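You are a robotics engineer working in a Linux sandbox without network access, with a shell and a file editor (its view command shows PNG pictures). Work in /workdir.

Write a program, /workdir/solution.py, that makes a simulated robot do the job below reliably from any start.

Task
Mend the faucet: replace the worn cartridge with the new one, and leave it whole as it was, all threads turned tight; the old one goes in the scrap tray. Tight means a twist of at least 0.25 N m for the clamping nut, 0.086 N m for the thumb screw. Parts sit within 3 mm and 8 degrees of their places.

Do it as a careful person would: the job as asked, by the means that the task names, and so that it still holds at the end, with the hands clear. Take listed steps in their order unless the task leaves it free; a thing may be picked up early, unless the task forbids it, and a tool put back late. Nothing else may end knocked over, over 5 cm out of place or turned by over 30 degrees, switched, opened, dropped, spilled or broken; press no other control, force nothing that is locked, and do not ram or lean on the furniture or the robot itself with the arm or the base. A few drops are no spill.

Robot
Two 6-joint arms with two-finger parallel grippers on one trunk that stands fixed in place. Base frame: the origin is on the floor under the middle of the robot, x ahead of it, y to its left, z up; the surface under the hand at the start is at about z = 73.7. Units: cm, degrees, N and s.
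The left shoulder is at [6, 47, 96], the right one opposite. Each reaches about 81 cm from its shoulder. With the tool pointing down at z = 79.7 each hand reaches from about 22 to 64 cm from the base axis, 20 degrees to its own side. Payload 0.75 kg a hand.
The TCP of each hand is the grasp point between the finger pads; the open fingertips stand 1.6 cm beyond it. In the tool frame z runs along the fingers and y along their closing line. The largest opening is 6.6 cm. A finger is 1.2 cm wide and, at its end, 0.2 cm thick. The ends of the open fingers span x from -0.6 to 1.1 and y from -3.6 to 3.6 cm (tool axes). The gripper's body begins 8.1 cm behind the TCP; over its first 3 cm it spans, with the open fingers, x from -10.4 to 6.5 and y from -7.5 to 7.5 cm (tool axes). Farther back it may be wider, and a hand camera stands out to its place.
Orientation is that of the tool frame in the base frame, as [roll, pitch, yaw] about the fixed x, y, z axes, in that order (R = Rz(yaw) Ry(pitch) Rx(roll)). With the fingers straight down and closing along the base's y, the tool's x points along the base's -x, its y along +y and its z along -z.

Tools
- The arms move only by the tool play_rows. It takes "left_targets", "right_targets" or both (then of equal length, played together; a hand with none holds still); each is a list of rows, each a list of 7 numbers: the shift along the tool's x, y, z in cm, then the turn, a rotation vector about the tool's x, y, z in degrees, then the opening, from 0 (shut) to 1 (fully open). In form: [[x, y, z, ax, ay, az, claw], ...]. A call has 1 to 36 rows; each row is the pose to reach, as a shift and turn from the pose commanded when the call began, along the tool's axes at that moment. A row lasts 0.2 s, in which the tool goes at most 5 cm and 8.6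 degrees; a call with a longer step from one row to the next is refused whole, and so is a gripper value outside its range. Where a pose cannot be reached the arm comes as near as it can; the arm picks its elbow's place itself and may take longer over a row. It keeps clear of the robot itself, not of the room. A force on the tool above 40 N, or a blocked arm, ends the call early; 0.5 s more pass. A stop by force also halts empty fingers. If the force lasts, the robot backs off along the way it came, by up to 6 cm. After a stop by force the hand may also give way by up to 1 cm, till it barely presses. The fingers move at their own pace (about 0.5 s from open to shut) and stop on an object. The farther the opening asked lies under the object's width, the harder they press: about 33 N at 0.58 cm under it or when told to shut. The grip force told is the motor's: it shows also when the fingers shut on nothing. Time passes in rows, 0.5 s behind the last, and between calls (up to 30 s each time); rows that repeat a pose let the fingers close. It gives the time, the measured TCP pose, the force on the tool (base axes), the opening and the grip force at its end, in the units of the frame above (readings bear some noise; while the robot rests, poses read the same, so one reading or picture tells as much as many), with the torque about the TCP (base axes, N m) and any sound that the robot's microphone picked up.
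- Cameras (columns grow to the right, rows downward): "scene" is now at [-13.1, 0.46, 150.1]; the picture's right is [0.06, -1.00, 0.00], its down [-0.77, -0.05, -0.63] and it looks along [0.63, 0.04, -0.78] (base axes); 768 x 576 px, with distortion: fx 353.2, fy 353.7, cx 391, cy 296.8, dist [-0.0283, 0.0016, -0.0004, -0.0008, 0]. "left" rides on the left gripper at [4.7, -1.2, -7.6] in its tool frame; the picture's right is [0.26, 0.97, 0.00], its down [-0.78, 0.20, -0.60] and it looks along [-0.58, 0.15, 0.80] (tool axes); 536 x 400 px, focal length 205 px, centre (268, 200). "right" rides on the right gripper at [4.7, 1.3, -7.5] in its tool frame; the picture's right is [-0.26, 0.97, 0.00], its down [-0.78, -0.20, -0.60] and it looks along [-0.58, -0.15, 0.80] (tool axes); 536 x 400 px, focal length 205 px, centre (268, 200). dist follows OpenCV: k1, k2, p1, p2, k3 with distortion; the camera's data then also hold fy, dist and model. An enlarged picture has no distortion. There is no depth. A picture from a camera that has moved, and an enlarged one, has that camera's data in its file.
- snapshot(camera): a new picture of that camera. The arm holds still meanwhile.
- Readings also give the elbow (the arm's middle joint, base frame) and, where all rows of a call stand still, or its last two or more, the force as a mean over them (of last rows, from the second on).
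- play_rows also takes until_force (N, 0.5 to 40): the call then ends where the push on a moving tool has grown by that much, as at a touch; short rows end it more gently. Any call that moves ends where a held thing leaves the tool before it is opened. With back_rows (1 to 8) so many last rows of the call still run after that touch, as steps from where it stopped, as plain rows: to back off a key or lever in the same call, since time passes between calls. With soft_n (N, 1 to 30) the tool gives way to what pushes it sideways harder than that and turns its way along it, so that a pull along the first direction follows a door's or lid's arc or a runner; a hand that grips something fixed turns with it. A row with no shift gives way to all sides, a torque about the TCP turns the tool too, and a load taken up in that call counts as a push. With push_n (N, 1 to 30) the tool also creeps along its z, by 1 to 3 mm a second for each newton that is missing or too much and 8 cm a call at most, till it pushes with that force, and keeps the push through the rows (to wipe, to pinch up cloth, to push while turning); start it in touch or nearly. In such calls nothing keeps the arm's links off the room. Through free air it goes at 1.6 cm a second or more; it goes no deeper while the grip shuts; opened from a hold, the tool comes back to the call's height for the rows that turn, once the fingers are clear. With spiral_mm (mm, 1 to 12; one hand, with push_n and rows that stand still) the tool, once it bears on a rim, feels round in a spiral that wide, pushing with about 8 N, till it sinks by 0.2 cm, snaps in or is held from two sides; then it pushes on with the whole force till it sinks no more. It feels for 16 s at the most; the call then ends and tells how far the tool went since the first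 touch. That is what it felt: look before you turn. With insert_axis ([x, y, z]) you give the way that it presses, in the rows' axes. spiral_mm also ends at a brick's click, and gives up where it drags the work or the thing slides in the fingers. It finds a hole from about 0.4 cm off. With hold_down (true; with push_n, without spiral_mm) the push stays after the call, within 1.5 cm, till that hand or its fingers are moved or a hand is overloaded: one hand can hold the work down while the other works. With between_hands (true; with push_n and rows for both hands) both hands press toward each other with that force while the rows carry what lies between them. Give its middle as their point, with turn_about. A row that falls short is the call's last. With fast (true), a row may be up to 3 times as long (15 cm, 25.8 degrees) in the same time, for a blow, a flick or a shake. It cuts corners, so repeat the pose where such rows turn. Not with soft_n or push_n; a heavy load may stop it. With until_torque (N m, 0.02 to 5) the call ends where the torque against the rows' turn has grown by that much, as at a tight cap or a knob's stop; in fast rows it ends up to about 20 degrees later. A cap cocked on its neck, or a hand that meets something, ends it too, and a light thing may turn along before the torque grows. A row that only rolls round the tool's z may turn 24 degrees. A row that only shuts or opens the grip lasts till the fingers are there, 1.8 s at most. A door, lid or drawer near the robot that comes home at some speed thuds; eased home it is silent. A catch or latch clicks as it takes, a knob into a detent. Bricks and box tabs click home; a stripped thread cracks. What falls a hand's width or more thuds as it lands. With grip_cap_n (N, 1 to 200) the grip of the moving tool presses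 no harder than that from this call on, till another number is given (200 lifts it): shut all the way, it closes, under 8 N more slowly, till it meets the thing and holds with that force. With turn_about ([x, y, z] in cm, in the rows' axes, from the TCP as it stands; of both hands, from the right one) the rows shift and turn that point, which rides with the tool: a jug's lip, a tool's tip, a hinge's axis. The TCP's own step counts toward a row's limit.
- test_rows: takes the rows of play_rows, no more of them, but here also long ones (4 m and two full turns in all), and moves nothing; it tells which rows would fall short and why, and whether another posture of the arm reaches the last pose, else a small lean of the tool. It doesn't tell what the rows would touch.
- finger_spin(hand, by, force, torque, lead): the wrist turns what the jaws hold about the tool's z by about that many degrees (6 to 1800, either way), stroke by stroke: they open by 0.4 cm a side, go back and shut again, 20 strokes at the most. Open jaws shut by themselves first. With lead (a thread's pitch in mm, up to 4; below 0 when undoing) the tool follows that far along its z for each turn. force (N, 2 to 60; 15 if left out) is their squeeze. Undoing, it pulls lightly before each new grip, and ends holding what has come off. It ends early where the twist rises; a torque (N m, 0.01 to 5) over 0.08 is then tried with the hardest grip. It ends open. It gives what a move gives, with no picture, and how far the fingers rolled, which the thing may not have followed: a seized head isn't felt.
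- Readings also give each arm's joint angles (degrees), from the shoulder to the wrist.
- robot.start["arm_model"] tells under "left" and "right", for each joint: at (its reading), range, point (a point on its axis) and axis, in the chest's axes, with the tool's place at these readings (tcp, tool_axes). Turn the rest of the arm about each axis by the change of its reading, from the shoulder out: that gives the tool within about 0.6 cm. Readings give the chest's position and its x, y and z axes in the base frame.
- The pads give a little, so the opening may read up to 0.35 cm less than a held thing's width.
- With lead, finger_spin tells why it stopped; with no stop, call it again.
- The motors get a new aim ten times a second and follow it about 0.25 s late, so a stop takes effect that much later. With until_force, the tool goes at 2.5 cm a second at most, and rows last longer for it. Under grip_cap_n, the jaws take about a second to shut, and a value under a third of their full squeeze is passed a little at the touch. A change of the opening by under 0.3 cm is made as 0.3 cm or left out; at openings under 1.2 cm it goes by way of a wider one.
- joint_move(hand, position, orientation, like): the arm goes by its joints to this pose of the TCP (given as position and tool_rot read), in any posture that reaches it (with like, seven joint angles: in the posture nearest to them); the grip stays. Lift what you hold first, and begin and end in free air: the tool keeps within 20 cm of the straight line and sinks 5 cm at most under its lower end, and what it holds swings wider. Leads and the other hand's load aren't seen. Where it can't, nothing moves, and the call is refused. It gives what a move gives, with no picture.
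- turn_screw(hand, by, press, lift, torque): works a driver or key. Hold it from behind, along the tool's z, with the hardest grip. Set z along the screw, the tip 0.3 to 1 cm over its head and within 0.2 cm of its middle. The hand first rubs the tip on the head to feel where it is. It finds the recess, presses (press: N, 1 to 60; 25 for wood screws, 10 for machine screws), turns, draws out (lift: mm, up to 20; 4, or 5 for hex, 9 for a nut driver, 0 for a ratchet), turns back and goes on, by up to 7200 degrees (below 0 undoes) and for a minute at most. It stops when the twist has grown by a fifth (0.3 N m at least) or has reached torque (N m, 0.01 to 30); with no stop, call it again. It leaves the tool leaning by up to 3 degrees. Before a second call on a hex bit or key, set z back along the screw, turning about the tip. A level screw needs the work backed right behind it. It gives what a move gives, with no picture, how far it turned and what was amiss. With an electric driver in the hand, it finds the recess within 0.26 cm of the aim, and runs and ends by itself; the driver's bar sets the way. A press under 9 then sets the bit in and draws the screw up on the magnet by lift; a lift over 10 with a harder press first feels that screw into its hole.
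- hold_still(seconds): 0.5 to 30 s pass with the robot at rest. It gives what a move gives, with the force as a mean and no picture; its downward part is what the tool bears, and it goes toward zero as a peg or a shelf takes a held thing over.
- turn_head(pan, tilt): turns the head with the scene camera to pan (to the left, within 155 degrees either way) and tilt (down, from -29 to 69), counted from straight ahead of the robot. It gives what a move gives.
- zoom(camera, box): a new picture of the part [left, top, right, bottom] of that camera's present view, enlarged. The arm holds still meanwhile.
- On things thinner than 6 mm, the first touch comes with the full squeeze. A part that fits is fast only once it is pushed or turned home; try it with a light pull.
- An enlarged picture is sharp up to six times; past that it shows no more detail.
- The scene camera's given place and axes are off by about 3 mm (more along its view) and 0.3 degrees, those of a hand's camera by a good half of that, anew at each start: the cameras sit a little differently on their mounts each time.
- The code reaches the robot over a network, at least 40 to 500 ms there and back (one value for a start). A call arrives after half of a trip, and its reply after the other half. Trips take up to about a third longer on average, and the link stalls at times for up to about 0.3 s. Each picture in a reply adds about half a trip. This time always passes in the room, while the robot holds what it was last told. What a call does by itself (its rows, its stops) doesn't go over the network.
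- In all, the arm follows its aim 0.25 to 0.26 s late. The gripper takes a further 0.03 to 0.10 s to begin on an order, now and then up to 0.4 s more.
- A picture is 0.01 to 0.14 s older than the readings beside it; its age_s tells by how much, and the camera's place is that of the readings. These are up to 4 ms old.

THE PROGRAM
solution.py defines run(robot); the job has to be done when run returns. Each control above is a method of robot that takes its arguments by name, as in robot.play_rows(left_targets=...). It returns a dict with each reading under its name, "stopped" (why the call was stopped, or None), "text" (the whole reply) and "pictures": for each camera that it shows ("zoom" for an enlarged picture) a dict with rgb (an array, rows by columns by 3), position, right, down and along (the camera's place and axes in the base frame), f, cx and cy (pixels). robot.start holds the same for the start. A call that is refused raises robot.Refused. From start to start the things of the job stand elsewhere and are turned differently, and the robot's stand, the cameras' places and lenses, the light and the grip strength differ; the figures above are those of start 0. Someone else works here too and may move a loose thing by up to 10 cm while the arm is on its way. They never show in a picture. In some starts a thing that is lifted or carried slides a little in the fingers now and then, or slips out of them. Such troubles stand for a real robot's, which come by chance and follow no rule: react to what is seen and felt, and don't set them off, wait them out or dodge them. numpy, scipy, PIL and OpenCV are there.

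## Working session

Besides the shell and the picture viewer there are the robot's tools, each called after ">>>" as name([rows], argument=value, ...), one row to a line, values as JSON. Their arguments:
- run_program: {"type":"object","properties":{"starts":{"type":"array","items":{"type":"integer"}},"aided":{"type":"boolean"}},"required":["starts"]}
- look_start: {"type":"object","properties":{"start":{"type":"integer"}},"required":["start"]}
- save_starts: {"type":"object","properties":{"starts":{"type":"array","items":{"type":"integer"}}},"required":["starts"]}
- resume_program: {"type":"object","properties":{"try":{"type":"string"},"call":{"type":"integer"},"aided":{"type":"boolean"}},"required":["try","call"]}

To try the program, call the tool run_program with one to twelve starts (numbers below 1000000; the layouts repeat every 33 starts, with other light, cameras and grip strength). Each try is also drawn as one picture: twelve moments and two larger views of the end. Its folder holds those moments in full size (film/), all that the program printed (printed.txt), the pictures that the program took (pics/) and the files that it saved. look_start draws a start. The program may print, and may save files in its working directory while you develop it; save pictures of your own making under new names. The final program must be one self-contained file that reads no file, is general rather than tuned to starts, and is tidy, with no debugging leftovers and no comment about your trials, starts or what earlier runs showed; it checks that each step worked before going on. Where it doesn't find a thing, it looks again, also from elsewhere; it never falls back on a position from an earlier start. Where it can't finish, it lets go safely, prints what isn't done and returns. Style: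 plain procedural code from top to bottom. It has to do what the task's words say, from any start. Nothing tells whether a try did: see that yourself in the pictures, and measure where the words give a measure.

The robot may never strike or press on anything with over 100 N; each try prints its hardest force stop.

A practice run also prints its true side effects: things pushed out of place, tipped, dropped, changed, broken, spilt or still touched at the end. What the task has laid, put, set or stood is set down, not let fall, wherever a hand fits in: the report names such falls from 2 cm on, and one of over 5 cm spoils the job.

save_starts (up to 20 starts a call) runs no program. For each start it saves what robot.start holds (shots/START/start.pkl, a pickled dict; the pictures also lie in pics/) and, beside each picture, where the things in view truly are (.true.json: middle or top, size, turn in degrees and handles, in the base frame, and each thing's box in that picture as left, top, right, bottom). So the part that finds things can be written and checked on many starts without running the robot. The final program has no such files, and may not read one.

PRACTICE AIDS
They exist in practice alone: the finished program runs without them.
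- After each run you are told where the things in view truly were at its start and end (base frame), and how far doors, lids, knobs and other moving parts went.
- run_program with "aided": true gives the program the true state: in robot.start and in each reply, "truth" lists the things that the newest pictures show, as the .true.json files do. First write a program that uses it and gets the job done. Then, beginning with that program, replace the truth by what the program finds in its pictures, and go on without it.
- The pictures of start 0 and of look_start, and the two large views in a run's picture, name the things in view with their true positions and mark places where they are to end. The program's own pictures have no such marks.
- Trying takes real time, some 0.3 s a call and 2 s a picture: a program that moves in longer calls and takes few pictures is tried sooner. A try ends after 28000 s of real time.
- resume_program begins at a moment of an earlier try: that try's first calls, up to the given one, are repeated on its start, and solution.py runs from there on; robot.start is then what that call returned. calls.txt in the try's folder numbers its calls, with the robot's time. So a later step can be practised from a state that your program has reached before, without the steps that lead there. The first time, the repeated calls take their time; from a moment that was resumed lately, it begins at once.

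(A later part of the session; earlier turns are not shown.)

>>> run_program(starts=[44,52,53,54,55,56], aided=true)

```text
start 44: the program ran to its end; ended at 1129 s after 688 calls; force stops 0; side effects: none; picture: runs/054_start44/film.png
truly, at the start (base frame, cm): new cartridge middle [43.6, -4.9, 77.3], turned 54.0 degrees; faucet lever middle [37.2, 12.5, 92.8], turned -89.0 degrees; dome shroud middle [40.5, 12.6, 89.2], turned -89.0 degrees; thumb screw middle [40.5, 12.6, 93.8], turned -89.0 degrees; scrap top [39.0, -19.4, 74.4], turned 1.0 degrees; drilled block middle [25.2, 32.4, 75.1], turned -89.0 degrees; scrap tray middle [39.0, -19.4, 75.4], turned 1.0 degrees; leaflet middle [62.8, -5.3, 87.3], turned -102.0 degrees
truly, at the end (base frame, cm): faucet lever middle [37.1, 12.6, 92.8], turned -91.0 degrees; dome shroud middle [40.5, 12.6, 89.2], turned -86.0 degrees; thumb screw middle [40.5, 12.6, 93.8], turned 71.0 degrees; worn cartridge middle [39.0, -21.3, 76.7], turned 151.0 degrees; scrap top [39.0, -19.5, 74.4], turned 1.0 degrees; drilled block middle [25.2, 32.4, 75.1], turned -89.0 degrees; dehumidifier switch middle [48.8, -48.3, 73.3], turned to -0.0 degrees (shut 0.0, open 50.0)
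truly, parts that move: dehumidifier switch turns from 0 (shut) to 50 (open) degrees: -0 at the start, -0 to -0 on the way, -0 at the end
DROP screw [45. 28. 85.] -> [55.4, 21.1, 74.9] 90
[73] MISHAP the screw slipped out of the fingers
DROP nut [37. 43. 84.] -> [38.1, 41.9, 75.3] 0
[185] MISHAP the nut slipped out of the fingers
DROP worn cartridge [30. -3. 88.] -> [22.6, -4.5, 75.6] 90
[208] MISHAP the worn cartridge slipped out of the fingers
DROP new cartridge [43. -4. 84.] -> [43.7, -4.5, 77.4] 0
[268] MISHAP the new cartridge slipped out of the fingers
DROP nut [41. 15. 98.] -> [42.4, 19.3, 81.6] 0
[328] MISHAP the nut slipped out of the fingers
[479] MISHAP the lever slipped out of the fingers
DROP screw [41. 14. 98.] -> [56.9, 25.0, 74.9] 90
[533] MISHAP the screw slipped out of the fingers
calls 688 pictures 148 real 939 s

start 52: the program ran to its end; ended at 730 s after 373 calls; force stops 0; side effects: none; picture: runs/054_start52/film.png
truly, at the start (base frame, cm): new cartridge middle [37.9, -11.1, 77.8], turned -177.0 degrees; faucet lever middle [40.5, 5.0, 93.3], turned -85.0 degrees; dome shroud middle [43.9, 5.3, 89.7], turned -85.0 degrees; thumb screw middle [43.9, 5.3, 94.2], turned -85.0 degrees; scrap top [44.8, -26.7, 74.9], turned 5.0 degrees; drilled block middle [27.1, 23.9, 75.6], turned -85.0 degrees; scrap tray middle [44.8, -26.7, 75.9], turned 5.0 degrees
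truly, at the end (base frame, cm): new cartridge middle [43.9, 5.3, 90.4], turned -83.0 degrees; faucet lever middle [37.8, 34.9, 76.1], turned -86.0 degrees; clamping nut middle [48.7, 33.4, 75.8], turned 52.0 degrees; dome shroud middle [59.9, 44.0, 76.3], turned -78.0 degrees; thumb screw middle [45.9, 26.3, 75.4], turned -59.0 degrees; worn cartridge middle [45.2, -26.4, 78.2], turned -179.0 degrees; scrap top [44.8, -26.7, 74.9], turned 5.0 degrees; drilled block middle [27.1, 23.9, 75.6], turned -85.0 degrees; scrap tray middle [44.8, -26.7, 75.9], turned 5.0 degrees
DROP dome [44.  6. 92.] -> [43.9, 5.3, 89.8] 0
[142] MISHAP the dome finds no footing there
[146] MISHAP the dome finds no footing there
[150] MISHAP the dome finds no footing there
[152] MISHAP the dome has swung round in the fingers
DROP nut [39. 40. 85.] -> [48.7, 33.4, 75.8] 180
[220] MISHAP the nut slipped out of the fingers
[317] MISHAP the nut lies otherwise than it seemed
[320] MISHAP the nut lies otherwise than it seemed
[327] MISHAP the nut lies otherwise than it seemed
[330] MISHAP the nut lies otherwise than it seemed
[333] MISHAP the nut lies otherwise than it seemed
[336] MISHAP the nut lies otherwise than it seemed
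[343] MISHAP the nut lies otherwise than it seemed
[346] MISHAP the nut lies otherwise than it seemed
[349] MISHAP the nut lies otherwise than it seemed
[352] MISHAP the nut lies otherwise than it seemed
[359] MISHAP the nut lies otherwise than it seemed
[362] MISHAP the nut lies otherwise than it seemed
[369] MISHAP the nut lies otherwise than it seemed
[372] MISHAP the nut lies otherwise than it seemed
STUCK too many tries failed
calls 373 pictures 67 real 562 s

start 53: the program ran to its end; ended at 1195 s after 567 calls; force stops 0; side effects: none; picture: runs/054_start53/film.png
truly, at the start (base frame, cm): new cartridge middle [54.0, 12.5, 77.0], turned -110.0 degrees; faucet lever middle [40.0, 25.5, 92.5], turned -90.0 degrees; dome shroud middle [43.4, 25.5, 88.9], turned -90.0 degrees; thumb screw middle [43.4, 25.5, 93.5], turned -90.0 degrees; scrap top [38.7, -2.9, 74.1], turned 111.0 degrees; scrap tray middle [38.7, -2.9, 75.1], turned 111.0 degrees; drilled block middle [28.3, 45.5, 74.8], turned -90.0 degrees
truly, at the end (base frame, cm): new cartridge middle [54.0, 12.5, 77.0], turned -110.0 degrees; faucet lever middle [41.5, 45.5, 75.3], turned -69.0 degrees; clamping nut middle [38.9, 55.9, 75.0], turned 148.0 degrees; dome shroud middle [56.7, 46.6, 75.5], turned -38.0 degrees; thumb screw middle [32.9, 41.8, 75.0], turned -180.0 degrees; worn cartridge middle [45.2, 25.5, 90.0], turned -83.0 degrees; scrap top [38.7, -2.9, 74.1], turned 111.0 degrees; drilled block middle [28.3, 45.5, 74.8], turned -90.0 degrees; dehumidifier switch middle [51.0, -35.4, 73.0], turned to -0.0 degrees (shut 0.0, open 50.0); humidity dial middle [51.6, -58.4, 72.7], turned to 0.0 degrees (shut 0.0, open 180.0)
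truly, parts that move: dehumidifier switch turns from 0 (shut) to 50 (open) degrees: -0 at the start, -0 to -0 on the way, -0 at the end; humidity dial turns from 0 (shut) to 180 (open) degrees: 0 at the start, 0 to 0 on the way, 0 at the end
DROP screw [46. 32. 96.] -> [32.9, 41.8, 75.0] 180
[94] MISHAP the screw slipped out of the fingers
DROP dome [43. 26. 94.] -> [43.3, 25.5, 89.0] 0
[137] MISHAP the dome slipped out of the fingers
DROP worn cartridge [43. 25. 97.] -> [45.2, 25.5, 90.0] 71
[239] MISHAP the worn cartridge slipped out of the fingers
[350] MISHAP the worn cartridge lies out of reach
[433] MISHAP the worn cartridge is no longer where it was
STUCK the worn cartridge isn't to be found
calls 567 pictures 310 real 1176 s

start 54: the program ran to its end; ended at 1647 s after 1163 calls; force stops 0; side effects: none; picture: runs/054_start54/film.png
truly, at the start (base frame, cm): new cartridge middle [25.5, -0.5, 76.6], turned 114.0 degrees; faucet lever middle [39.0, 12.1, 92.0], turned -87.0 degrees; dome shroud middle [42.3, 12.2, 88.4], turned -87.0 degrees; thumb screw middle [42.3, 12.2, 93.0], turned -87.0 degrees; scrap top [43.8, -6.7, 73.7], turned 31.0 degrees; scrap tray middle [43.8, -6.7, 74.7], turned 31.0 degrees; drilled block middle [26.4, 31.5, 74.4], turned -87.0 degrees
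truly, at the end (base frame, cm): faucet lever middle [39.0, 12.1, 91.9], turned -88.0 degrees; clamping nut middle [42.3, 12.2, 88.2], turned -61.0 degrees; dome shroud middle [56.7, 27.4, 75.0], turned -26.0 degrees; thumb screw middle [42.3, 12.2, 93.2], turned 125.0 degrees; worn cartridge middle [33.5, -18.7, 76.6], turned -73.0 degrees; scrap top [43.8, -6.7, 73.7], turned 31.0 degrees; drilled block middle [26.4, 31.5, 74.4], turned -87.0 degrees
truly, parts that move: dehumidifier switch turns from 0 (shut) to 50 (open) degrees: -0 at the start, -0 to -0 on the way, -0 at the end; humidity dial turns from 0 (shut) to 180 (open) degrees: 0 at the start, 0 to 0 on the way, 0 at the end
DROP screw [43. 13. 98.] -> [42.5, 12.3, 93.6] 17
[74] MISHAP the screw slipped out of the fingers
DROP nut [45. 16. 97.] -> [38.2, 16.5, 81.8] 89
[188] MISHAP the nut slipped out of the fingers
DROP worn cartridge [42. 12. 94.] -> [42.2, 12.3, 90.0] 1
[297] MISHAP the nut lies out of reach
[304] MISHAP the nut is no longer where it was
[342] MISHAP the nut had fallen over
[368] MISHAP the nut had fallen over
DROP dome [47. 17. 97.] -> [56.7, 27.4, 75.0] 180
[497] MISHAP the dome slipped out of the fingers
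[511] MISHAP the fingers didn't get hold of the dome
DROP lever [44. 30. 83.] -> [44.0, 28.0, 74.8] 0
[534] MISHAP the lever slipped out of the fingers
[576] MISHAP the screw is no longer where it was
[630] MISHAP the screw lies out of reach
DROP worn cartridge [ 33. -18.  79.] -> [33.5, -18.7, 76.6] 0
[715] MISHAP the screw lies out of reach
[752] MISHAP the screw lies out of reach
[800] MISHAP the screw lies out of reach
[840] MISHAP the screw is no longer where it was
[915] MISHAP the screw lies out of reach
[951] MISHAP the screw lies out of reach
[987] MISHAP the screw lies out of reach
[1022] MISHAP the screw lies out of reach
[1057] MISHAP the screw lies out of reach
[1092] MISHAP the screw lies out of reach
[1127] MISHAP the screw lies out of reach
[1162] MISHAP the screw lies out of reach
STUCK too many tries failed
calls 1163 pictures 579 real 1645 s

start 55: the program ran to its end; ended at 1467 s after 814 calls; force stops 0; side effects: none; picture: runs/054_start55/film.png
truly, at the start (base frame, cm): new cartridge middle [40.2, -7.1, 78.3], turned 93.0 degrees; faucet lever middle [37.1, 15.1, 93.7], turned -86.0 degrees; dome shroud middle [40.4, 15.3, 90.1], turned -86.0 degrees; thumb screw middle [40.4, 15.3, 94.7], turned -86.0 degrees; scrap top [40.8, -16.7, 75.4], turned 4.0 degrees; scrap tray middle [40.8, -16.7, 76.4], turned 4.0 degrees; drilled block middle [24.0, 34.2, 76.1], turned -86.0 degrees
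truly, at the end (base frame, cm): faucet lever middle [37.2, 15.1, 93.6], turned -85.0 degrees; dome shroud middle [40.4, 15.3, 90.1], turned 95.0 degrees; thumb screw middle [41.2, 16.4, 95.5], turned 136.0 degrees; worn cartridge middle [41.4, -18.3, 77.6], turned 167.0 degrees; scrap top [40.8, -16.7, 75.4], turned 4.0 degrees; drilled block middle [24.0, 34.2, 76.1], turned -86.0 degrees; dehumidifier switch middle [52.4, -45.0, 74.2], turned to -0.0 degrees (shut 0.0, open 50.0)
truly, parts that move: dehumidifier switch turns from 0 (shut) to 50 (open) degrees: -0 at the start, -0 to -0 on the way, -0 at the end
DROP screw [45. 37. 78.] -> [43.9, 36.5, 75.8] 90
DROP dome [38. 39. 86.] -> [46.0, 30.5, 77.5] 90
[117] MISHAP the dome slipped out of the fingers
DROP nut [38. 39. 85.] -> [40.3, 33.8, 76.2] 0
[176] MISHAP the nut slipped out of the fingers
DROP worn cartridge [39.  9. 98.] -> [40.2, 13.8, 92.9] 0
[199] MISHAP the worn cartridge slipped out of the fingers
[255] MISHAP the worn cartridge is no longer where it was
[267] MISHAP the worn cartridge lies otherwise than it seemed
DROP dome [46. 31. 86.] -> [43.5, 28.6, 76.9] 176
[446] MISHAP the dome slipped out of the fingers
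[455] MISHAP the dome lies otherwise than it seemed
[463] MISHAP the dome lies otherwise than it seemed
[480] MISHAP the dome has swung round in the fingers
[493] MISHAP the dome is no longer where it was
[519] MISHAP the dome had fallen over
[565] MISHAP the lever is no longer where it was
DROP screw [40. 16. 99.] -> [40.0, 15.3, 95.4] 4
[614] MISHAP the screw slipped out of the fingers
[628] MISHAP the screw slipped out of the fingers
[677] MISHAP the fingers didn't get hold of the screw
[701] MISHAP the fingers didn't get hold of the screw
[706] MISHAP the screw isn't on the faucet
[725] MISHAP the screw is no longer where it was
[737] MISHAP the screw lies out of reach
[748] MISHAP the screw lies out of reach
[759] MISHAP the screw lies out of reach
[770] MISHAP the screw lies out of reach
[781] MISHAP the screw lies out of reach
[792] MISHAP the screw lies out of reach
[803] MISHAP the screw lies out of reach
[814] MISHAP the screw lies out of reach
STUCK too many tries failed
calls 814 pictures 255 real 1344 s

start 56: the program ran to its end; ended at 616 s after 390 calls; force stops 0; side effects: none; picture: runs/054_start56/film.png
truly, at the start (base frame, cm): new cartridge middle [34.2, 12.5, 76.5], turned -94.0 degrees; faucet lever middle [35.7, 25.8, 92.0], turned -80.0 degrees; dome shroud middle [39.0, 26.3, 88.4], turned -80.0 degrees; thumb screw middle [39.0, 26.3, 93.0], turned -80.0 degrees; scrap top [42.4, -5.6, 73.6], turned 10.0 degrees; dehumidifier switch middle [56.6, -32.6, 72.5], turned to -0.0 degrees (shut 0.0, open 50.0); humidity dial middle [61.0, -55.2, 72.3], turned to 0.0 degrees (shut 0.0, open 180.0)
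truly, at the end (base frame, cm): new cartridge middle [39.1, 26.1, 89.2], turned -79.0 degrees; faucet lever middle [50.8, 48.5, 74.8], turned -32.0 degrees; dome shroud middle [43.7, 58.9, 75.0], turned -58.0 degrees; thumb screw middle [42.4, 48.6, 74.1], turned 122.0 degrees; worn cartridge middle [42.6, -5.4, 76.9], turned 103.0 degrees; scrap top [42.4, -5.6, 73.6], turned 10.0 degrees; drilled block middle [20.9, 43.5, 74.3], turned -80.0 degrees
truly, parts that move: dehumidifier switch turns from 0 (shut) to 50 (open) degrees: -0 at the start, -0 to -0 on the way, -0 at the end; humidity dial turns from 0 (shut) to 180 (open) degrees: 0 at the start, 0 to 0 on the way, 0 at the end
DROP dome [39. 26. 91.] -> [39.1, 26.3, 88.6] 0
[114] MISHAP the dome finds no footing there
DROP worn cartridge [30.  4. 85.] -> [31.0, 4.1, 76.5] 0
[199] MISHAP the worn cartridge slipped out of the fingers
DROP new cartridge [39. 26. 94.] -> [39.0, 26.5, 89.9] 4
[257] MISHAP the arm met something on its way
DROP nut [41. 27. 97.] -> [48.8, 31.3, 74.5] 180
[313] MISHAP the nut slipped out of the fingers
[329] MISHAP the nut is no longer where it was
[335] MISHAP the nut lies out of reach
[340] MISHAP the nut lies out of reach
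[345] MISHAP the nut lies out of reach
[350] MISHAP the nut lies out of reach
[355] MISHAP the nut lies out of reach
[360] MISHAP the nut lies out of reach
[365] MISHAP the nut lies out of reach
[370] MISHAP the nut lies out of reach
[375] MISHAP the nut lies out of reach
[380] MISHAP the nut lies out of reach
[385] MISHAP the nut lies out of reach
[390] MISHAP the nut lies out of reach
STUCK too many tries failed
calls 390 pictures 109 real 552 s
```

```bash
cd /workdir && cat src/f_find.py
```

```text
# ---------------------------------------------------------------- finding things on the table

ROUGH_LEVEL = 73.7
CELL = 0.5
GRID = np.dstack([*np.meshgrid(np.arange(12, 80, CELL), np.arange(-70, 80, CELL), indexing="ij"), np.zeros((136, 300))])


def at_places(cells, places):
    return sample(cells.astype(np.float32), ((places - GRID[0, 0]) / CELL)[..., 1::-1])


def pan_to(place):
    return float(np.degrees(np.arctan2(place[1], place[0] + 15)))


def scene_view(job, pan):
    """A view is a picture with its camera's name and pose, and the whole picture that it was cut from."""
    job.robot.turn_head(pan=pan, tilt=55)
    whole = job.robot.snapshot(camera="scene")["pictures"]["scene"]
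    field = apply(upright(whole["position"] * [1, 1, 0], pan), [[x, y, ROUGH_LEVEL] for x in (35, 85) for y in (-50, 50)])
    picture = close_up(job.robot, "scene", whole, apply(inverse(camera_pose(whole)), field), 0)
    return SimpleNamespace(name="scene", picture=picture, camera=camera_pose(picture), whole=whole)


def hand_view(arm):
    picture = hand_picture(arm)
    return SimpleNamespace(name=arm.side, picture=picture, camera=tool_pose(arm) @ arm.camera, whole=picture)


def known_things(job):
    things = [(PLINTH, np.eye(4)), (faucet_shape(job.mounted), job.faucet), (TRAY, job.tray), (LEAFLET, job.leaflet)]
    return [thing for thing in things if thing[1] is not None] + [(SHAPE[name], pose) for name, pose in job.loose.items()]


def covers_in(job, view):
    covers = [(shape, inverse(view.camera) @ pose) for shape, pose in known_things(job)]
    return covers + (hand_covers(job, job.arms[view.name]) if view.name in job.arms else [])


def top_view(view, level, covers):
    """The log colour that the view shows at each cell of the grid on this level, and whether it sees that cell."""
    rgb = np.asarray(view.picture["rgb"], np.float32)
    clear = np.pad(np.ones(np.array(rgb.shape[:2]) - 2, np.uint8), 1)
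    for shape, pose in covers:
        for piece in shape:
            corners = apply(pose, np.vstack([piece["corners"], piece["edges"][:, :3]]))
            if (corners[:, 2] > 0).sum() > 2:
                cv2.fillConvexPoly(clear, cv2.convexHull(project(view.picture, corners[corners[:, 2] > 0]).astype(np.int32)), 0)
    points = apply(inverse(view.camera), GRID + UP * level)
    pixels = project(view.picture, points) - 0.5
    seen = (sample(cv2.erode(clear, np.ones((5, 5))), pixels) > 0) & (points[..., 2] > 3)
    return np.log(sample(cv2.GaussianBlur(rgb, (0, 0), 1.2), pixels) + 5), seen


def hues_against(colours, background):
    """Redness and blueness of each cell, against the usual hue of the background cells."""
    hues = colours[..., ::2] - colours[..., 1:2]
    return hues - np.median(hues[background], axis=0) if background.any() else hues * 0


def rectangles(vote, half, count):
    """The best places for a rectangle with positive votes within it and negative ones round it, as (score, pose)."""
    offsets = np.dstack(np.meshgrid(*[np.arange(-30, 31) * CELL] * 2, indexing="ij"))
    scores = []
    for yaw in range(0, 180, 5):
        outside = (abs(offsets @ turn([0, 0, yaw])[:2, :2]) - half).max(axis=2)
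        inner, border = (cv2.filter2D(vote.astype(np.float32), -1, mask / (outside < 0).sum()) for mask in (outside < 0, abs(outside - 0.8) < 0.8))
        scores.append(np.where(inner > 0.18, inner - border, 0))
    yaws, scores = np.argmax(scores, axis=0) * 5, np.max(scores, axis=0)
    peaks = np.argwhere((scores == ndimage.maximum_filter(scores, 21)) & (scores > 0.25))
    return sorted([(scores[i, j], upright(GRID[i, j], yaws[i, j])) for i, j in peaks], key=lambda item: -item[0])[:count]


def slab_places(job, view):
    """Places where something like the stand's dark slab lies on the green table."""
    colours, seen = top_view(view, ROUGH_LEVEL + 5.5, covers_in(job, view))
    green = seen & (colours[..., 1] - colours[..., 0] > 0.1) & (colours[..., 1] - colours[..., 2] > -0.12) & (np.linalg.norm(GRID, axis=2) < 60)
    if not green.any():
        return []
    redness, shade = hues_against(colours, green)[..., 0], colours[..., 1] - np.median(colours[green][:, 1])
    slab = (abs(redness - 0.43) < 0.24) & (abs(shade + 0.55) < 0.65)
    return [raised(pose, ROUGH_LEVEL) for _, pose in rectangles(seen * np.where(slab, 1, np.where(redness < 0.15, -1, -0.3)), (8, 10.3), 6)]


def find_faucet(job, view):
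    shape, back = faucet_shape(job.mounted), inverse(view.camera)
    for rough in slab_places(job, view):
        picture = close_up(job.robot, view.name, view.whole, points_of(shape, back @ rough), 22)
        fits = []
        for side in (0, 90, 180, 270):
            guesses = [back @ rough @ upright(UP * height, side + yaw) for height in (-1, 1) for yaw in range(-22, 23, 2)]
            fits.append(search(picture, shape, guesses, 80, [3, 3, 3, 0.3, 0.3, 5], [(PLINTH, back)], (0, 0, 8), 2))
        levers = [fit(picture, SHAPE["lever"], pose @ frame(UP * SEAT["lever"]), [0.1, 0.1, 0.1, 1, 1, 1], reach=3)[1] for pose, _ in fits]
        pose, support = fits[np.argmax(np.add(levers, [2 * support for _, support in fits]))]
        keep(picture, shape, pose, [], "faucet %.2f" % support); print("faucet", np.array([f[1] for f in fits]), np.array(levers))  # dev
        if support > 0.45:
            pose = view.camera @ pose
            return upright(apply(pose, UP * 8) - UP * 8, yaw_of(pose))
    return None


def on_level(view, pose, point, level):
    """A pose moved along the line of sight till this point of it lies on the level."""
    ray = point - view.camera[:3, 3]
    return frame(ray * (level - point[2]) / ray[2]) @ pose


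def find_leaflet(job, view):
    faucet = inverse(view.camera) @ job.faucet
    poses = [faucet @ upright([x, y, 0], yaw) for x in (12, 20, 28) for y in range(-30, 31, 10) for yaw in range(-24, 25, 2)]
    pose, support = search(view.picture, LEAFLET, poses, 40, [5, 5, 5, 1, 1, 3], covers_in(job, view))
    pose = view.camera @ pose
    print("leaflet %.2f" % support)  # dev
    return on_level(view, upright(pose[:3, 3], yaw_of(pose)), pose[:3, 3], job.faucet[2, 3]) if support > 0.5 else None


def map_table(job, view):
    """Where the view shows bare table, and points round whatever else lies on it."""
    colours, seen = top_view(view, job.faucet[2, 3], covers_in(job, view))
    usual = job.bare if job.bare is not None else np.linalg.norm(GRID[..., :2] - job.faucet[:2, 3], axis=2) < 28
    alike = np.linalg.norm(hues_against(colours, seen & usual), axis=2) < 0.17
    bare = ndimage.binary_opening(ndimage.median_filter(seen & alike, 3), iterations=2)
    other = ndimage.binary_opening(seen & ~bare, iterations=3)
    return bare, GRID[other & ndimage.binary_dilation(bare)] + UP * (job.faucet[2, 3] + 2.3)


def tray_votes(job, view):
    """For each cell: 1 where the view shows the tray's red, -1 where it shows the table."""
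    colours, seen = top_view(view, job.faucet[2, 3] + 1.5, [cover for cover in covers_in(job, view) if cover[0] is not TRAY])
    red = seen & (colours[..., 0] - colours[..., 1] > 0.7) & (colours[..., 1] - colours[..., 2] < 0.35)
    return 1.0 * red - (seen & (np.linalg.norm(hues_against(colours, seen & job.bare & ~red), axis=2) < 0.2) & ~red)


def find_tray(job, view):
    for score, pose in rectangles(tray_votes(job, view) * table_area(job), (6.7, 5.2), 1):
        print("tray %.2f" % score, pose[:2, 3], yaw_of(pose))  # dev
        return raised(pose, job.faucet[2, 3])
    return None


def within_tray(job, points, margin):
    return (abs(apply(inverse(job.tray), points)[..., :2]) < np.array([6.5, 5]) - margin).all(axis=-1)


def tray_is_there(job, view):
    votes = tray_votes(job, view)[within_tray(job, GRID, 1)]
    print("tray votes", (votes < 0).sum(), (votes > 0).sum(), len(votes))  # dev
    return (votes < 0).sum() <= 0.12 * (votes > 0).sum()


def table_area(job):
    """The cells over the table, with the strip that the robot's plinth hides from its head."""
    cells = np.argwhere(job.bare)
    hull = cv2.convexHull(np.vstack([cells, cells[cells[:, 0] < cells[:, 0].min() + 4] - [16, 0]])[:, ::-1].astype(np.int32))
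    return cv2.fillConvexPoly(np.zeros(job.bare.shape, np.uint8), hull, 1) > 0


def odd_spots(job, view, name):
    """Places on the table, the stand and the tray where something small stands out, as (how much, place)."""
    spots, covers = [], covers_in(job, view)
    high_covers = [([piece for piece in shape if not any(piece is low for low in STAND[:3] + TRAY)], pose) for shape, pose in covers]
    for pose, height, half in ((job.faucet, 0, None), (job.faucet, 6.13, (7.5, 10)), (job.tray, 0.4, (6.5, 5))):
        level = pose[2, 3] + height
        colours, seen = top_view(view, level + 1.2, high_covers if half else covers)
        if half:
            area = seen = seen & (abs(apply(inverse(pose), GRID)[..., :2]) < np.array(half) - 0.5).all(axis=2)
            hues = hues_against(colours, seen)
            odd = colours[..., 1] - (np.median(colours[seen][:, 1]) if seen.any() else 0) > 0.4
        else:
            area, hues = table_area(job), hues_against(colours, seen & job.bare)
            odd = np.linalg.norm(hues, axis=2) > 0.2
        mask = (seen & (hues[..., 1] > 0.3 if name == "new cartridge" else odd)).astype(np.float32)
        peaks = ndimage.gaussian_filter(mask, 2.2) - 1.3 * ndimage.gaussian_filter(mask, 7)
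        found = np.argwhere((peaks == ndimage.maximum_filter(peaks, 9)) & (peaks > 0.05) & area)
        spots += [(peaks[i, j], GRID[i, j] + UP * level) for i, j in found]
    return spots


def resting_poses(name, place):
    """The poses in which a part can rest with its bulk over this place."""
    poses = []
    for tip, roll in RESTS[name]:
        for yaw in (0,) if name in ROUND and tip != 90 else range(0, 360, 15):
            pose = frame(axes=turn([0, 0, yaw]) @ turn([0, tip, 0]) @ turn([0, 0, roll]))
            poses.append(frame(place - [*apply(pose, UP * 1.5)[:2], points_of(SHAPE[name], pose)[:, 2].min()]) @ pose)
    return poses


def perched_poses(job, name):
    """The poses in which a part can have come to rest on the faucet, short of its seat."""
    tips = [np.eye(3)] + [turn(15 * turn([0, 0, way])[0]) for way in range(0, 360, 45)]
    yaws = (0,) if name in ROUND else range(0, 360, 15)
    return [seat_of(job, name) @ frame(UP * height, tip) @ upright(0, yaw) for height in (1, 2.5, 4, 5.5) for tip in tips for yaw in yaws]


def match_part(job, view, name, poses):
    back = inverse(view.camera)
    shape, poses, covers = SHAPE[name], [back @ pose for pose in poses], covers_in(job, view)
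    picture = close_up(job.robot, view.name, view.whole, np.vstack([points_of(shape, pose) for pose in poses]), 20)
    pose, support = search(picture, shape, poses, 56, [1, 1, 1, 3, 3, 8], covers, (0, 0, 1.5), 10)
    support *= min(1, 0.3 + len(outline(picture, shape, pose, covers)) / (len(outline(picture, shape, pose)) + 1))
    keep(picture, SHAPE[name], pose, covers, "%s %.2f" % (name, support)); print("   match", name, "%.2f" % support, (view.camera @ pose)[:3, 3])  # dev
    return view.camera @ pose, support


def find_part(job, view, name):
    """The pose of a loose part in this view, or None."""
    spots = sorted(odd_spots(job, view, name), key=lambda spot: length((spot[1] - job.last_seen)[:2]) / 150 - spot[0])
    print("   spots", [(round(float(a), 2), b) for a, b in spots[:8]])  # dev
    choices = [resting_poses(name, place) for _, place in spots[:8]]
    if fell_on_faucet(job):
        choices.append(perched_poses(job, name))
    best = (None, 0.48)
    for poses in choices:
        best = max(best, match_part(job, view, name, poses), key=lambda item: item[1])
        if best[1] > 0.6:
            break
    return best[0]


def fell_on_faucet(job):
    return length((job.last_seen - job.faucet[:3, 3])[:2]) < 7


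def seat_error(job, name):
    """By how much the head sees a part stand over its seat on the faucet and turned from it; None where it isn't seen there."""
    view = scene_view(job, pan_to(job.faucet[:3, 3]))
    faucet, others = inverse(view.camera) @ job.faucet, {part: height for part, height in job.mounted.items() if part != name}
    picture = close_up(job.robot, "scene", view.whole, apply(faucet, [UP * 2, UP * 23]), 10)
    covers = [(faucet_shape({**others, name: 0})[len(STAND):], faucet)]
    faucet = search(picture, STAND, [faucet], 24, [1, 1, 1, 0.3, 0.3, 0.5], covers, (0, 0, 10))[0]
    covers = [(faucet_shape(others), faucet)]
    fits = [fit(picture, SHAPE[name], faucet @ upright(UP * (SEAT[name] + height), yaw), [0.05, 0.05, 0.3, 1.5, 1.5, 4], covers, 4)
            for height in np.arange(0, 3.1, 0.2) for yaw in ((-10, -5, 0, 5, 10) if name == "lever" else (0,))]
    fits += [fit(picture, SHAPE[name], pose @ frame(axes=turn([x, y, 0])), [0.08, 0.08, 0.3, 1.5, 1.5, 4], covers, 4)
             for pose, _ in sorted(fits, key=lambda item: -item[1])[:4] for x in (-3, 0, 3) for y in (-3, 0, 3)]
    pose, support = max(fits, key=lambda item: item[1])
    keep(picture, SHAPE[name], pose, covers, "seat %.2f" % support)  # dev
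    pose = inverse(faucet) @ pose
    print("   seat", name, "%.2f" % support, pose[:3, 3] - UP * SEAT[name], turn_of(pose), np.array([f[1] for f in fits][:16])); tr(TRUE_NAME[name])  # dev
    return (pose[2, 3] - SEAT[name], yaw_of(pose)) if support > 0.36 else None
```

```bash
cd /workdir && s() { awk -v a="$2" -v n="$3" 'index($0,a){f=1} f&&c++<n' runs/$1/dev.txt | cut -c1-200; echo; }; s 054_start52 "DROP dome" 14; s 054_start52 "[317] MISHAP" 9;  s 054_start54 "DROP dome" 16; s 054_start56 "DROP nut" 20
```

```text
DROP dome [44.  6. 92.] -> [43.9, 5.3, 89.8] 0
   hold dome 0.36 [ 0.19 -0.01  2.26] change [0. 0. 0.] [0. 0. 0.]
     true dome shroud [43.9, 5.3, 94.0] -84.0 0 [92.3, 95.8]
   hold dome 0.36 [ 0.19 -0.01  2.26] change [0. 0. 0.] [0. 0. 0.]
      down 0 0 [ 0.43 -0.16  1.72] [-1.0, -0.5, 19.2] [53.4, 33.4, 76.3]
set down dome [52.93 33.34 76.21] over 1.721951625150524 tilt 0.9993664522097131
     true dome shroud [53.4, 33.4, 76.3] -34.0 0 [74.5, 78.0]
Trying again: the dome finds no footing there
[142] MISHAP the dome finds no footing there
== checkpoint 142 remove dome
   hold dome 0.36 [ 0.19 -0.01  2.26] change [0. 0. 0.] [0. 0. 0.]
      down 0 0 [ 0.33 -0.07  1.54] [-2.9, 0.9, 16.0] [62.3, 26.0, 76.3]
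set down dome [61.83 25.93 76.03] over 1.5431952778384783 tilt 0.5635339600298134
     true dome shroud [62.3, 26.0, 76.3] -37.0 0 [74.5, 78.0]

[317] MISHAP the nut lies otherwise than it seemed
== checkpoint 317 tighten nut
   loose nut 0.81 [48.2  33.39 76.82] change [0.01 0.03 0.01] [-1.71 -0.05 10.02]
Trying again: the nut lies otherwise than it seemed
[320] MISHAP the nut lies otherwise than it seemed
== checkpoint 320 tighten nut
   loose nut 0.79 [48.19 33.36 76.83] change [-0.02 -0.04  0.02] [ 0.69 -0.39 -9.98]
   loose nut 0.73 [48.16 33.35 76.83] change [-0.03 -0.01 -0.  ] [ 1.47 -0.73 10.05]
Trying again: the nut lies otherwise than it seemed

DROP dome [47. 17. 97.] -> [56.7, 27.4, 75.0] 180
Trying again: the dome slipped out of the fingers
[497] MISHAP the dome slipped out of the fingers
== checkpoint 497 install dome
   seat dome 0.42 [-0.03 -0.01 -0.01] [-3.54  3.54 -0.04] [0.41 0.38 0.38 0.23 0.22 0.22 0.15 0.1  0.12 0.11 0.09 0.12 0.08 0.09 0.09 0.16]
     true dome shroud [56.7, 27.4, 75.0] -26.0 180 [73.3, 76.8]
   sight 0.65 [ 0.08 -0.03  0.02  0.27  0.12 -0.08] [ 0.07 -0.02  0.01  0.24  0.1  -0.07]
[510] grasp dome t 817.2 [42.15 12.   88.68] z [0.01 0.08] yaw -58.1 F [12.74, -12.28, -0.4] T [0.41, 0.02, -0.07] w 4.33 32.7
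Trying again: the fingers didn't get hold of the dome
[511] MISHAP the fingers didn't get hold of the dome
== checkpoint 511 install dome
   seat dome 0.42 [-0.03 -0.01 -0.  ] [-3.46  3.52 -0.01] [0.41 0.39 0.38 0.23 0.24 0.23 0.11 0.13 0.12 0.13 0.12 0.12 0.09 0.11 0.08 0.16]
     true dome shroud [56.7, 27.4, 75.0] -26.0 180 [73.3, 76.8]
   seat dome 0.41 [-0.03 -0.01 -0.01] [-3.44  3.72  0.02] [0.39 0.38 0.38 0.23 0.23 0.23 0.11 0.12 0.12 0.12 0.12 0.13 0.12 0.09 0.09 0.15]
     true dome shroud [56.7, 27.4, 75.0] -26.0 180 [73.3, 76.8]
== checkpoint 520 install lever

DROP nut [41. 27. 97.] -> [48.8, 31.3, 74.5] 180
Trying again: the nut slipped out of the fingers
[313] MISHAP the nut slipped out of the fingers
== checkpoint 313 tighten nut
   seat nut 0.22 [ 0.01 -0.03  1.21] [ 1.79 -2.87 -0.  ] [0.16 0.17 0.16 0.18 0.2  0.2  0.19 0.16 0.18 0.19 0.16 0.14 0.14 0.1  0.1  0.09]
     true clamping nut [48.8, 31.3, 74.5] 93.0 180 [73.2, 75.8]
   spots [(0.4, array([53.  , 79.5 , 72.94])), (0.11, array([24.  , 42.  , 72.94])), (0.06, array([73.5 , 61.5 , 72.94])), (0.14, array([68.5 , 79.5 , 72.94])), (0.05, array([73.  , 65.  , 72.94]))]
   match nut 0.26 [48.33 79.94 73.67]
   match nut 0.21 [21.91 42.15 74.48]
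   match nut 0.22 [73.39 65.08 77.27]
   match nut 0.67 [68.15 81.57 77.14]
located nut [68.15 81.57 77.14] tilt 85.81134898200924
     true clamping nut [48.8, 31.3, 74.5] 93.0 180 [73.2, 75.8]
   loose nut 0.27 [69.64 80.4  76.73] change [ 1.48 -1.17 -0.41] [-3.42 -2.68 -4.9 ]
Trying again: the nut is no longer where it was
[329] MISHAP the nut is no longer where it was
== checkpoint 329 tighten nut
   spots [(0.39, array([53.  , 79.5 , 72.94])), (0.09, array([70.5 , 77.5 , 72.94])), (0.06, array([73.  , 65.  , 72.94])), (0.12, array([24.  , 42.5 , 72.94]))]
   match nut 0.18 [48.43 80.11 73.57]
   match nut 0.72 [69.62 79.58 76.39]
```

```bash
cd /workdir && s() { awk -v a="$2" -v n="$3" 'index($0,a){f=1} f&&c++<n' runs/$1/dev.txt | cut -c1-160; echo; }; s 054_start54 "DROP screw" 22;  s 054_start55 "[614] MISHAP" 50; s 054_start53 "DROP worn" 300 | grep -v "match worn cartridge 0.[0-3]" | grep -v spots | head -24
```

```text
DROP screw [43. 13. 98.] -> [42.5, 12.3, 93.6] 17
Trying again: the screw slipped out of the fingers
[74] MISHAP the screw slipped out of the fingers
== checkpoint 74 remove screw
   seat screw 0.41 [-0.02  0.1   1.02] [-2.14 -0.33  0.  ] [0.19 0.15 0.21 0.18 0.23 0.39 0.2  0.14 0.14 0.15 0.14 0.17 0.17 0.17 0.17 0.17]
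     true thumb screw [42.5, 12.3, 93.6] 92.0 17 [92.0, 95.1]
   spots [(0.44, array([26.5 , 29.5 , 73.03])), (0.45, array([26.5 , 33.5 , 73.03])), (0.13, array([48.5 , 20.  , 79.16])), (0.37, array([79.5 , 44.5 , 73.03]))
   match screw 0.30 [24.28 28.85 73.27]
   match screw 0.29 [25.58 34.88 73.18]
   match screw 0.20 [48.18 15.72 79.21]
   match screw 0.32 [82.2  46.07 76.07]
   match screw 0.41 [ 33.69 -40.31  72.96]
   match screw 0.33 [82.16 36.88 76.18]
   match screw 0.41 [81.49 55.31 75.38]
   match screw 0.56 [ 57.4  -19.4   73.56]
   match screw 0.46 [42.32 11.94 93.39]
located screw [ 57.4  -19.4   73.56] tilt 86.83108870574875
     true thumb screw [42.5, 12.3, 93.6] 92.0 17 [92.0, 95.1]
== checkpoint 92 remove lever
   sight 0.68 [-0.03 -0.01 -0.05  0.03 -0.23 -0.14] [-0.02 -0.01 -0.04  0.02 -0.17 -0.11]
[98] grasp lever t 149.4 [42.21 11.89 92.18] z [-0.43  0.  ] yaw -20.0 F [4.37, -3.77, 7.56] T [-0.03, 0.23, 0.0] w 3.76 33.0
[99] pulled 1 0.63 t 150.8 [42.17 11.9  92.81] z [-0.74  0.33] yaw -20.0 F [-4.9, 4.5, -5.8] T [-0.23, -0.18, 0.02] w 3.76 32.4

[614] MISHAP the screw slipped out of the fingers
== checkpoint 614 tighten screw
   seat screw 0.58 [ 0.02 -0.03  0.34] [ 4.05 -2.45 -0.02] [0.35 0.46 0.46 0.46 0.14 0.14 0.17 0.15 0.16 0.12 0.12 0.14 0.   0.05 0.06 0.09]
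     true thumb screw [40.0, 15.3, 95.4] 148.0 6 [94.1, 96.8]
strokes screw 0 -136 44
   sight failed 0.50
[626] grasp screw t 1217.4 [40.88 15.74 96.6 ] z [-0.69  0.05] yaw -131.6 F [-0.89, 1.15, 6.36] T [0.0, 0.48, -0.07] w 1.73 34.4
   [627] play_rows stopped in row 5 (left hand): the held thing left the tool; the commanded pose is now the  []
Trying again: the screw slipped out of the fingers
[628] MISHAP the screw slipped out of the fingers
== checkpoint 628 tighten screw
strokes screw 0 -136 44
   sight 0.59 [-0.01  0.07 -0.01 -0.23  0.   -0.02] [-0.01  0.06 -0.01 -0.19  0.01 -0.02]
   settle 2 [ 0.27  0.3  -0.02]
[640] grasp screw t 1240.6 [40.8  15.64 96.56] z [-0.42  0.35] yaw 48.3 F [-8.77, 8.02, -1.14] T [-0.16, -0.04, 0.03] w 1.96 10.0
[641] in 1188 lag [ 0.02 -1.16 -0.45 -0.09 -0.14 -0.09] t 1244.0 [41.2  15.66 96.71] z [ 0.29 -0.06] yaw -131.5 F [-1.8, 1.1, -0.9] T [0.0, -0.02, 0.01] w 1.85 
     true thumb screw [40.8, 15.3, 96.0] -34.0 28 [94.4, 97.6]
[646] grasp screw t 1252.2 [41.05 15.62 96.64] z [ 0.02 -0.07] yaw 48.6 F [0.11, -0.22, -1.13] T [0.0, 0.01, 0.0] w 2.55 9.7
[649] grasp screw t 1256.7 [40.94 15.53 97.16] z [-0.4  -0.07] yaw 48.7 F [1.17, -0.87, -1.18] T [-0.24, -0.23, -0.01] w 2.56 9.3
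[652] grasp screw t 1262.1 [40.92 15.64 97.25] z [-0.05 -0.13] yaw 48.4 F [8.18, -7.22, 0.28] T [-0.28, -0.25, 0.0] w 1.32 9.7
[653] in 1008 lag [ 0.04  0.72  0.32 -0.02  0.25  0.2 ] t 1265.7 [41.29 15.46 97.16] z [ 1.22 -0.82] yaw -131.7 F [5.3, -4.8, 17.1] T [0.35, 0.15, -0.03] w 1.32
     true thumb screw [40.3, 15.5, 95.4] 63.0 80 [94.0, 96.9]
[658] grasp screw t 1274.4 [41.05 15.7  96.7 ] z [0.02 0.21] yaw 48.8 F [3.54, -3.22, -1.82] T [-0.15, -0.03, 0.03] w 2.43 9.6
[661] grasp screw t 1278.6 [40.92 15.67 96.91] z [-0.04 -0.15] yaw 48.8 F [-7.08, 6.13, -0.98] T [0.11, -0.04, -0.01] w 2.43 9.7
[664] grasp screw t 1283.8 [41.   15.63 97.15] z [-0.26  0.06] yaw 48.9 F [-4.9, 4.13, -0.43] T [0.27, 0.11, 0.01] w 1.45 10.3
[665] in 828 lag [-0.11  0.35  0.21  0.02 -0.49  0.24] t 1287.4 [41.1  15.72 97.11] z [ 0.65 -0.26] yaw -131.6 F [-1.2, 1.0, 13.8] T [0.16, 0.03, 0.03] w 1.41 1
     true thumb screw [40.8, 15.0, 95.5] -114.0 77 [94.0, 97.0]
[671] grasp screw t 1297.0 [40.94 15.72 96.43] z [-0.21  0.  ] yaw 48.4 F [0.96, -1.02, -0.04] T [-0.09, -0.19, -0.01] w 2.43 9.6
[674] grasp screw t 1301.5 [41.09 15.59 96.87] z [-0.13 -0.34] yaw 48.4 F [-0.61, 0.15, -1.25] T [-0.25, -0.21, 0.05] w 2.44 9.8
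[676] grasp screw t 1304.5 [41.09 15.59 96.87] z [-0.13 -0.34] yaw 48.4 F [-2.64, 2.19, -1.98] T [-0.25, -0.23, 0.01] w 2.43 9.3
Trying again: the fingers didn't get hold of the screw
[677] MISHAP the fingers didn't get hold of the screw
== checkpoint 677 tighten screw
   seat screw 0.38 [-0.02  0.07 -0.13] [-3.14  2.38 -0.01] [0.33 0.22 0.21 0.23 0.2  0.18 0.21 0.17 0.1  0.1  0.07 0.07 0.07 0.1  0.1  0.09]
     true thumb screw [40.4, 15.3, 95.5] -133.0 91 [94.3, 96.8]
strokes screw 0 -136 44
   sight 0.58 [ 0.01 -0.02 -0.02 -0.06  0.09  0.19] [ 0.   -0.01 -0.02 -0.05  0.08  0.18]
[688] grasp screw t 1328.4 [40.93 15.73 96.38] z [-0.13  0.08] yaw 48.5 F [-1.85, 1.78, 1.57] T [-0.18, -0.06, 0.03] w 2.43 10.1
[692] grasp screw t 1334.0 [41.06 15.61 96.84] z [ 0.23 -0.54] yaw 48.5 F [-3.61, 3.55, -1.4] T [0.0, -0.16, 0.02] w 2.44 10.0
[695] grasp screw t 1339.1 [40.98 15.61 97.47] z [ 0.17 -0.75] yaw 48.5 F [4.7, -3.88, -2.38] T [0.25, 0.07, 0.0] w 1.27 9.3
[696] in 648 lag [0.58 0.55 0.62 0.18 0.28 0.16] t 1342.7 [40.98 15.02 97.26] z [ 1.15 -0.75] yaw -132.3 F [-0.9, -1.0, 12.7] T [-0.11, -0.27, -0.01] w 1.25 11.
     true thumb screw [39.9, 15.0, 95.5] 54.0 87 [94.2, 96.8]
[700] grasp screw t 1351.1 [41.03 15.68 96.26] z [-0.35  0.29] yaw 48.5 F [-4.14, 3.7, -0.55] T [-0.21, -0.15, 0.02] w 0.28 10.3
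Trying again: the fingers didn't get hold of the screw
[701] MISHAP the fingers didn't get hold of the screw
== checkpoint 701 tighten screw
   seat screw 0.22 [ 0.   -0.05  1.07] [-2.28  3.96  0.01] [0.17 0.1  0.12 0.19 0.2  0.19 0.21 0.21 0.13 0.11 0.18 0.19 0.18 0.18 0.18 0.11]
     true thumb screw [41.2, 16.4, 95.5] 136.0 89 [94.3, 96.8]
Trying again: the screw isn't on the faucet
[706] MISHAP the screw isn't on the faucet

DROP worn cartridge [43. 25. 97.] -> [45.2, 25.5, 90.0] 71
Trying again: the worn cartridge slipped out of the fingers
[239] MISHAP the worn cartridge slipped out of the fingers
== checkpoint 239 scrap worn cartridge
   seat worn cartridge 0.35 [-0.01  0.05  0.27] [ 3.77 -0.34  2.17] [0.33 0.33 0.31 0.31 0.28 0.25 0.24 0.24 0.21 0.2  0.18 0.19 0.2  0.21 0.18 0.17]
     true worn cartridge [45.2, 25.5, 90.0] -83.0 71 [86.9, 93.1]
   match worn cartridge 0.41 [44.04 26.44 87.78]
   match worn cartridge 0.40 [43.08 26.39 86.55]
   match worn cartridge 0.43 [33.62 34.36 75.51]
   match worn cartridge 0.47 [29.74 41.77 74.85]
   match worn cartridge 0.45 [48.26 78.34 76.59]
   match worn cartridge 0.42 [42.84 25.15 89.24]
   match worn cartridge 0.72 [18.37  8.07 75.29]
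located worn cartridge [18.37  8.07 75.29] tilt 85.92410690636439
     true worn cartridge [45.2, 25.5, 90.0] -83.0 71 [86.9, 93.1]
Trying again: the worn cartridge lies out of reach
[350] MISHAP the worn cartridge lies out of reach
== checkpoint 350 scrap worn cartridge
   match worn cartridge 0.42 [ 22.56 -27.51  76.04]
   match worn cartridge 0.41 [ 32.52 -24.61  75.84]
   match worn cartridge 0.44 [21.53  5.43 75.04]
   match worn cartridge 0.43 [30.43 42.85 75.21]
   match worn cartridge 0.50 [37.33 -8.66 74.86]
located worn cartridge [37.33 -8.66 74.86] tilt 90.68055951304596
```

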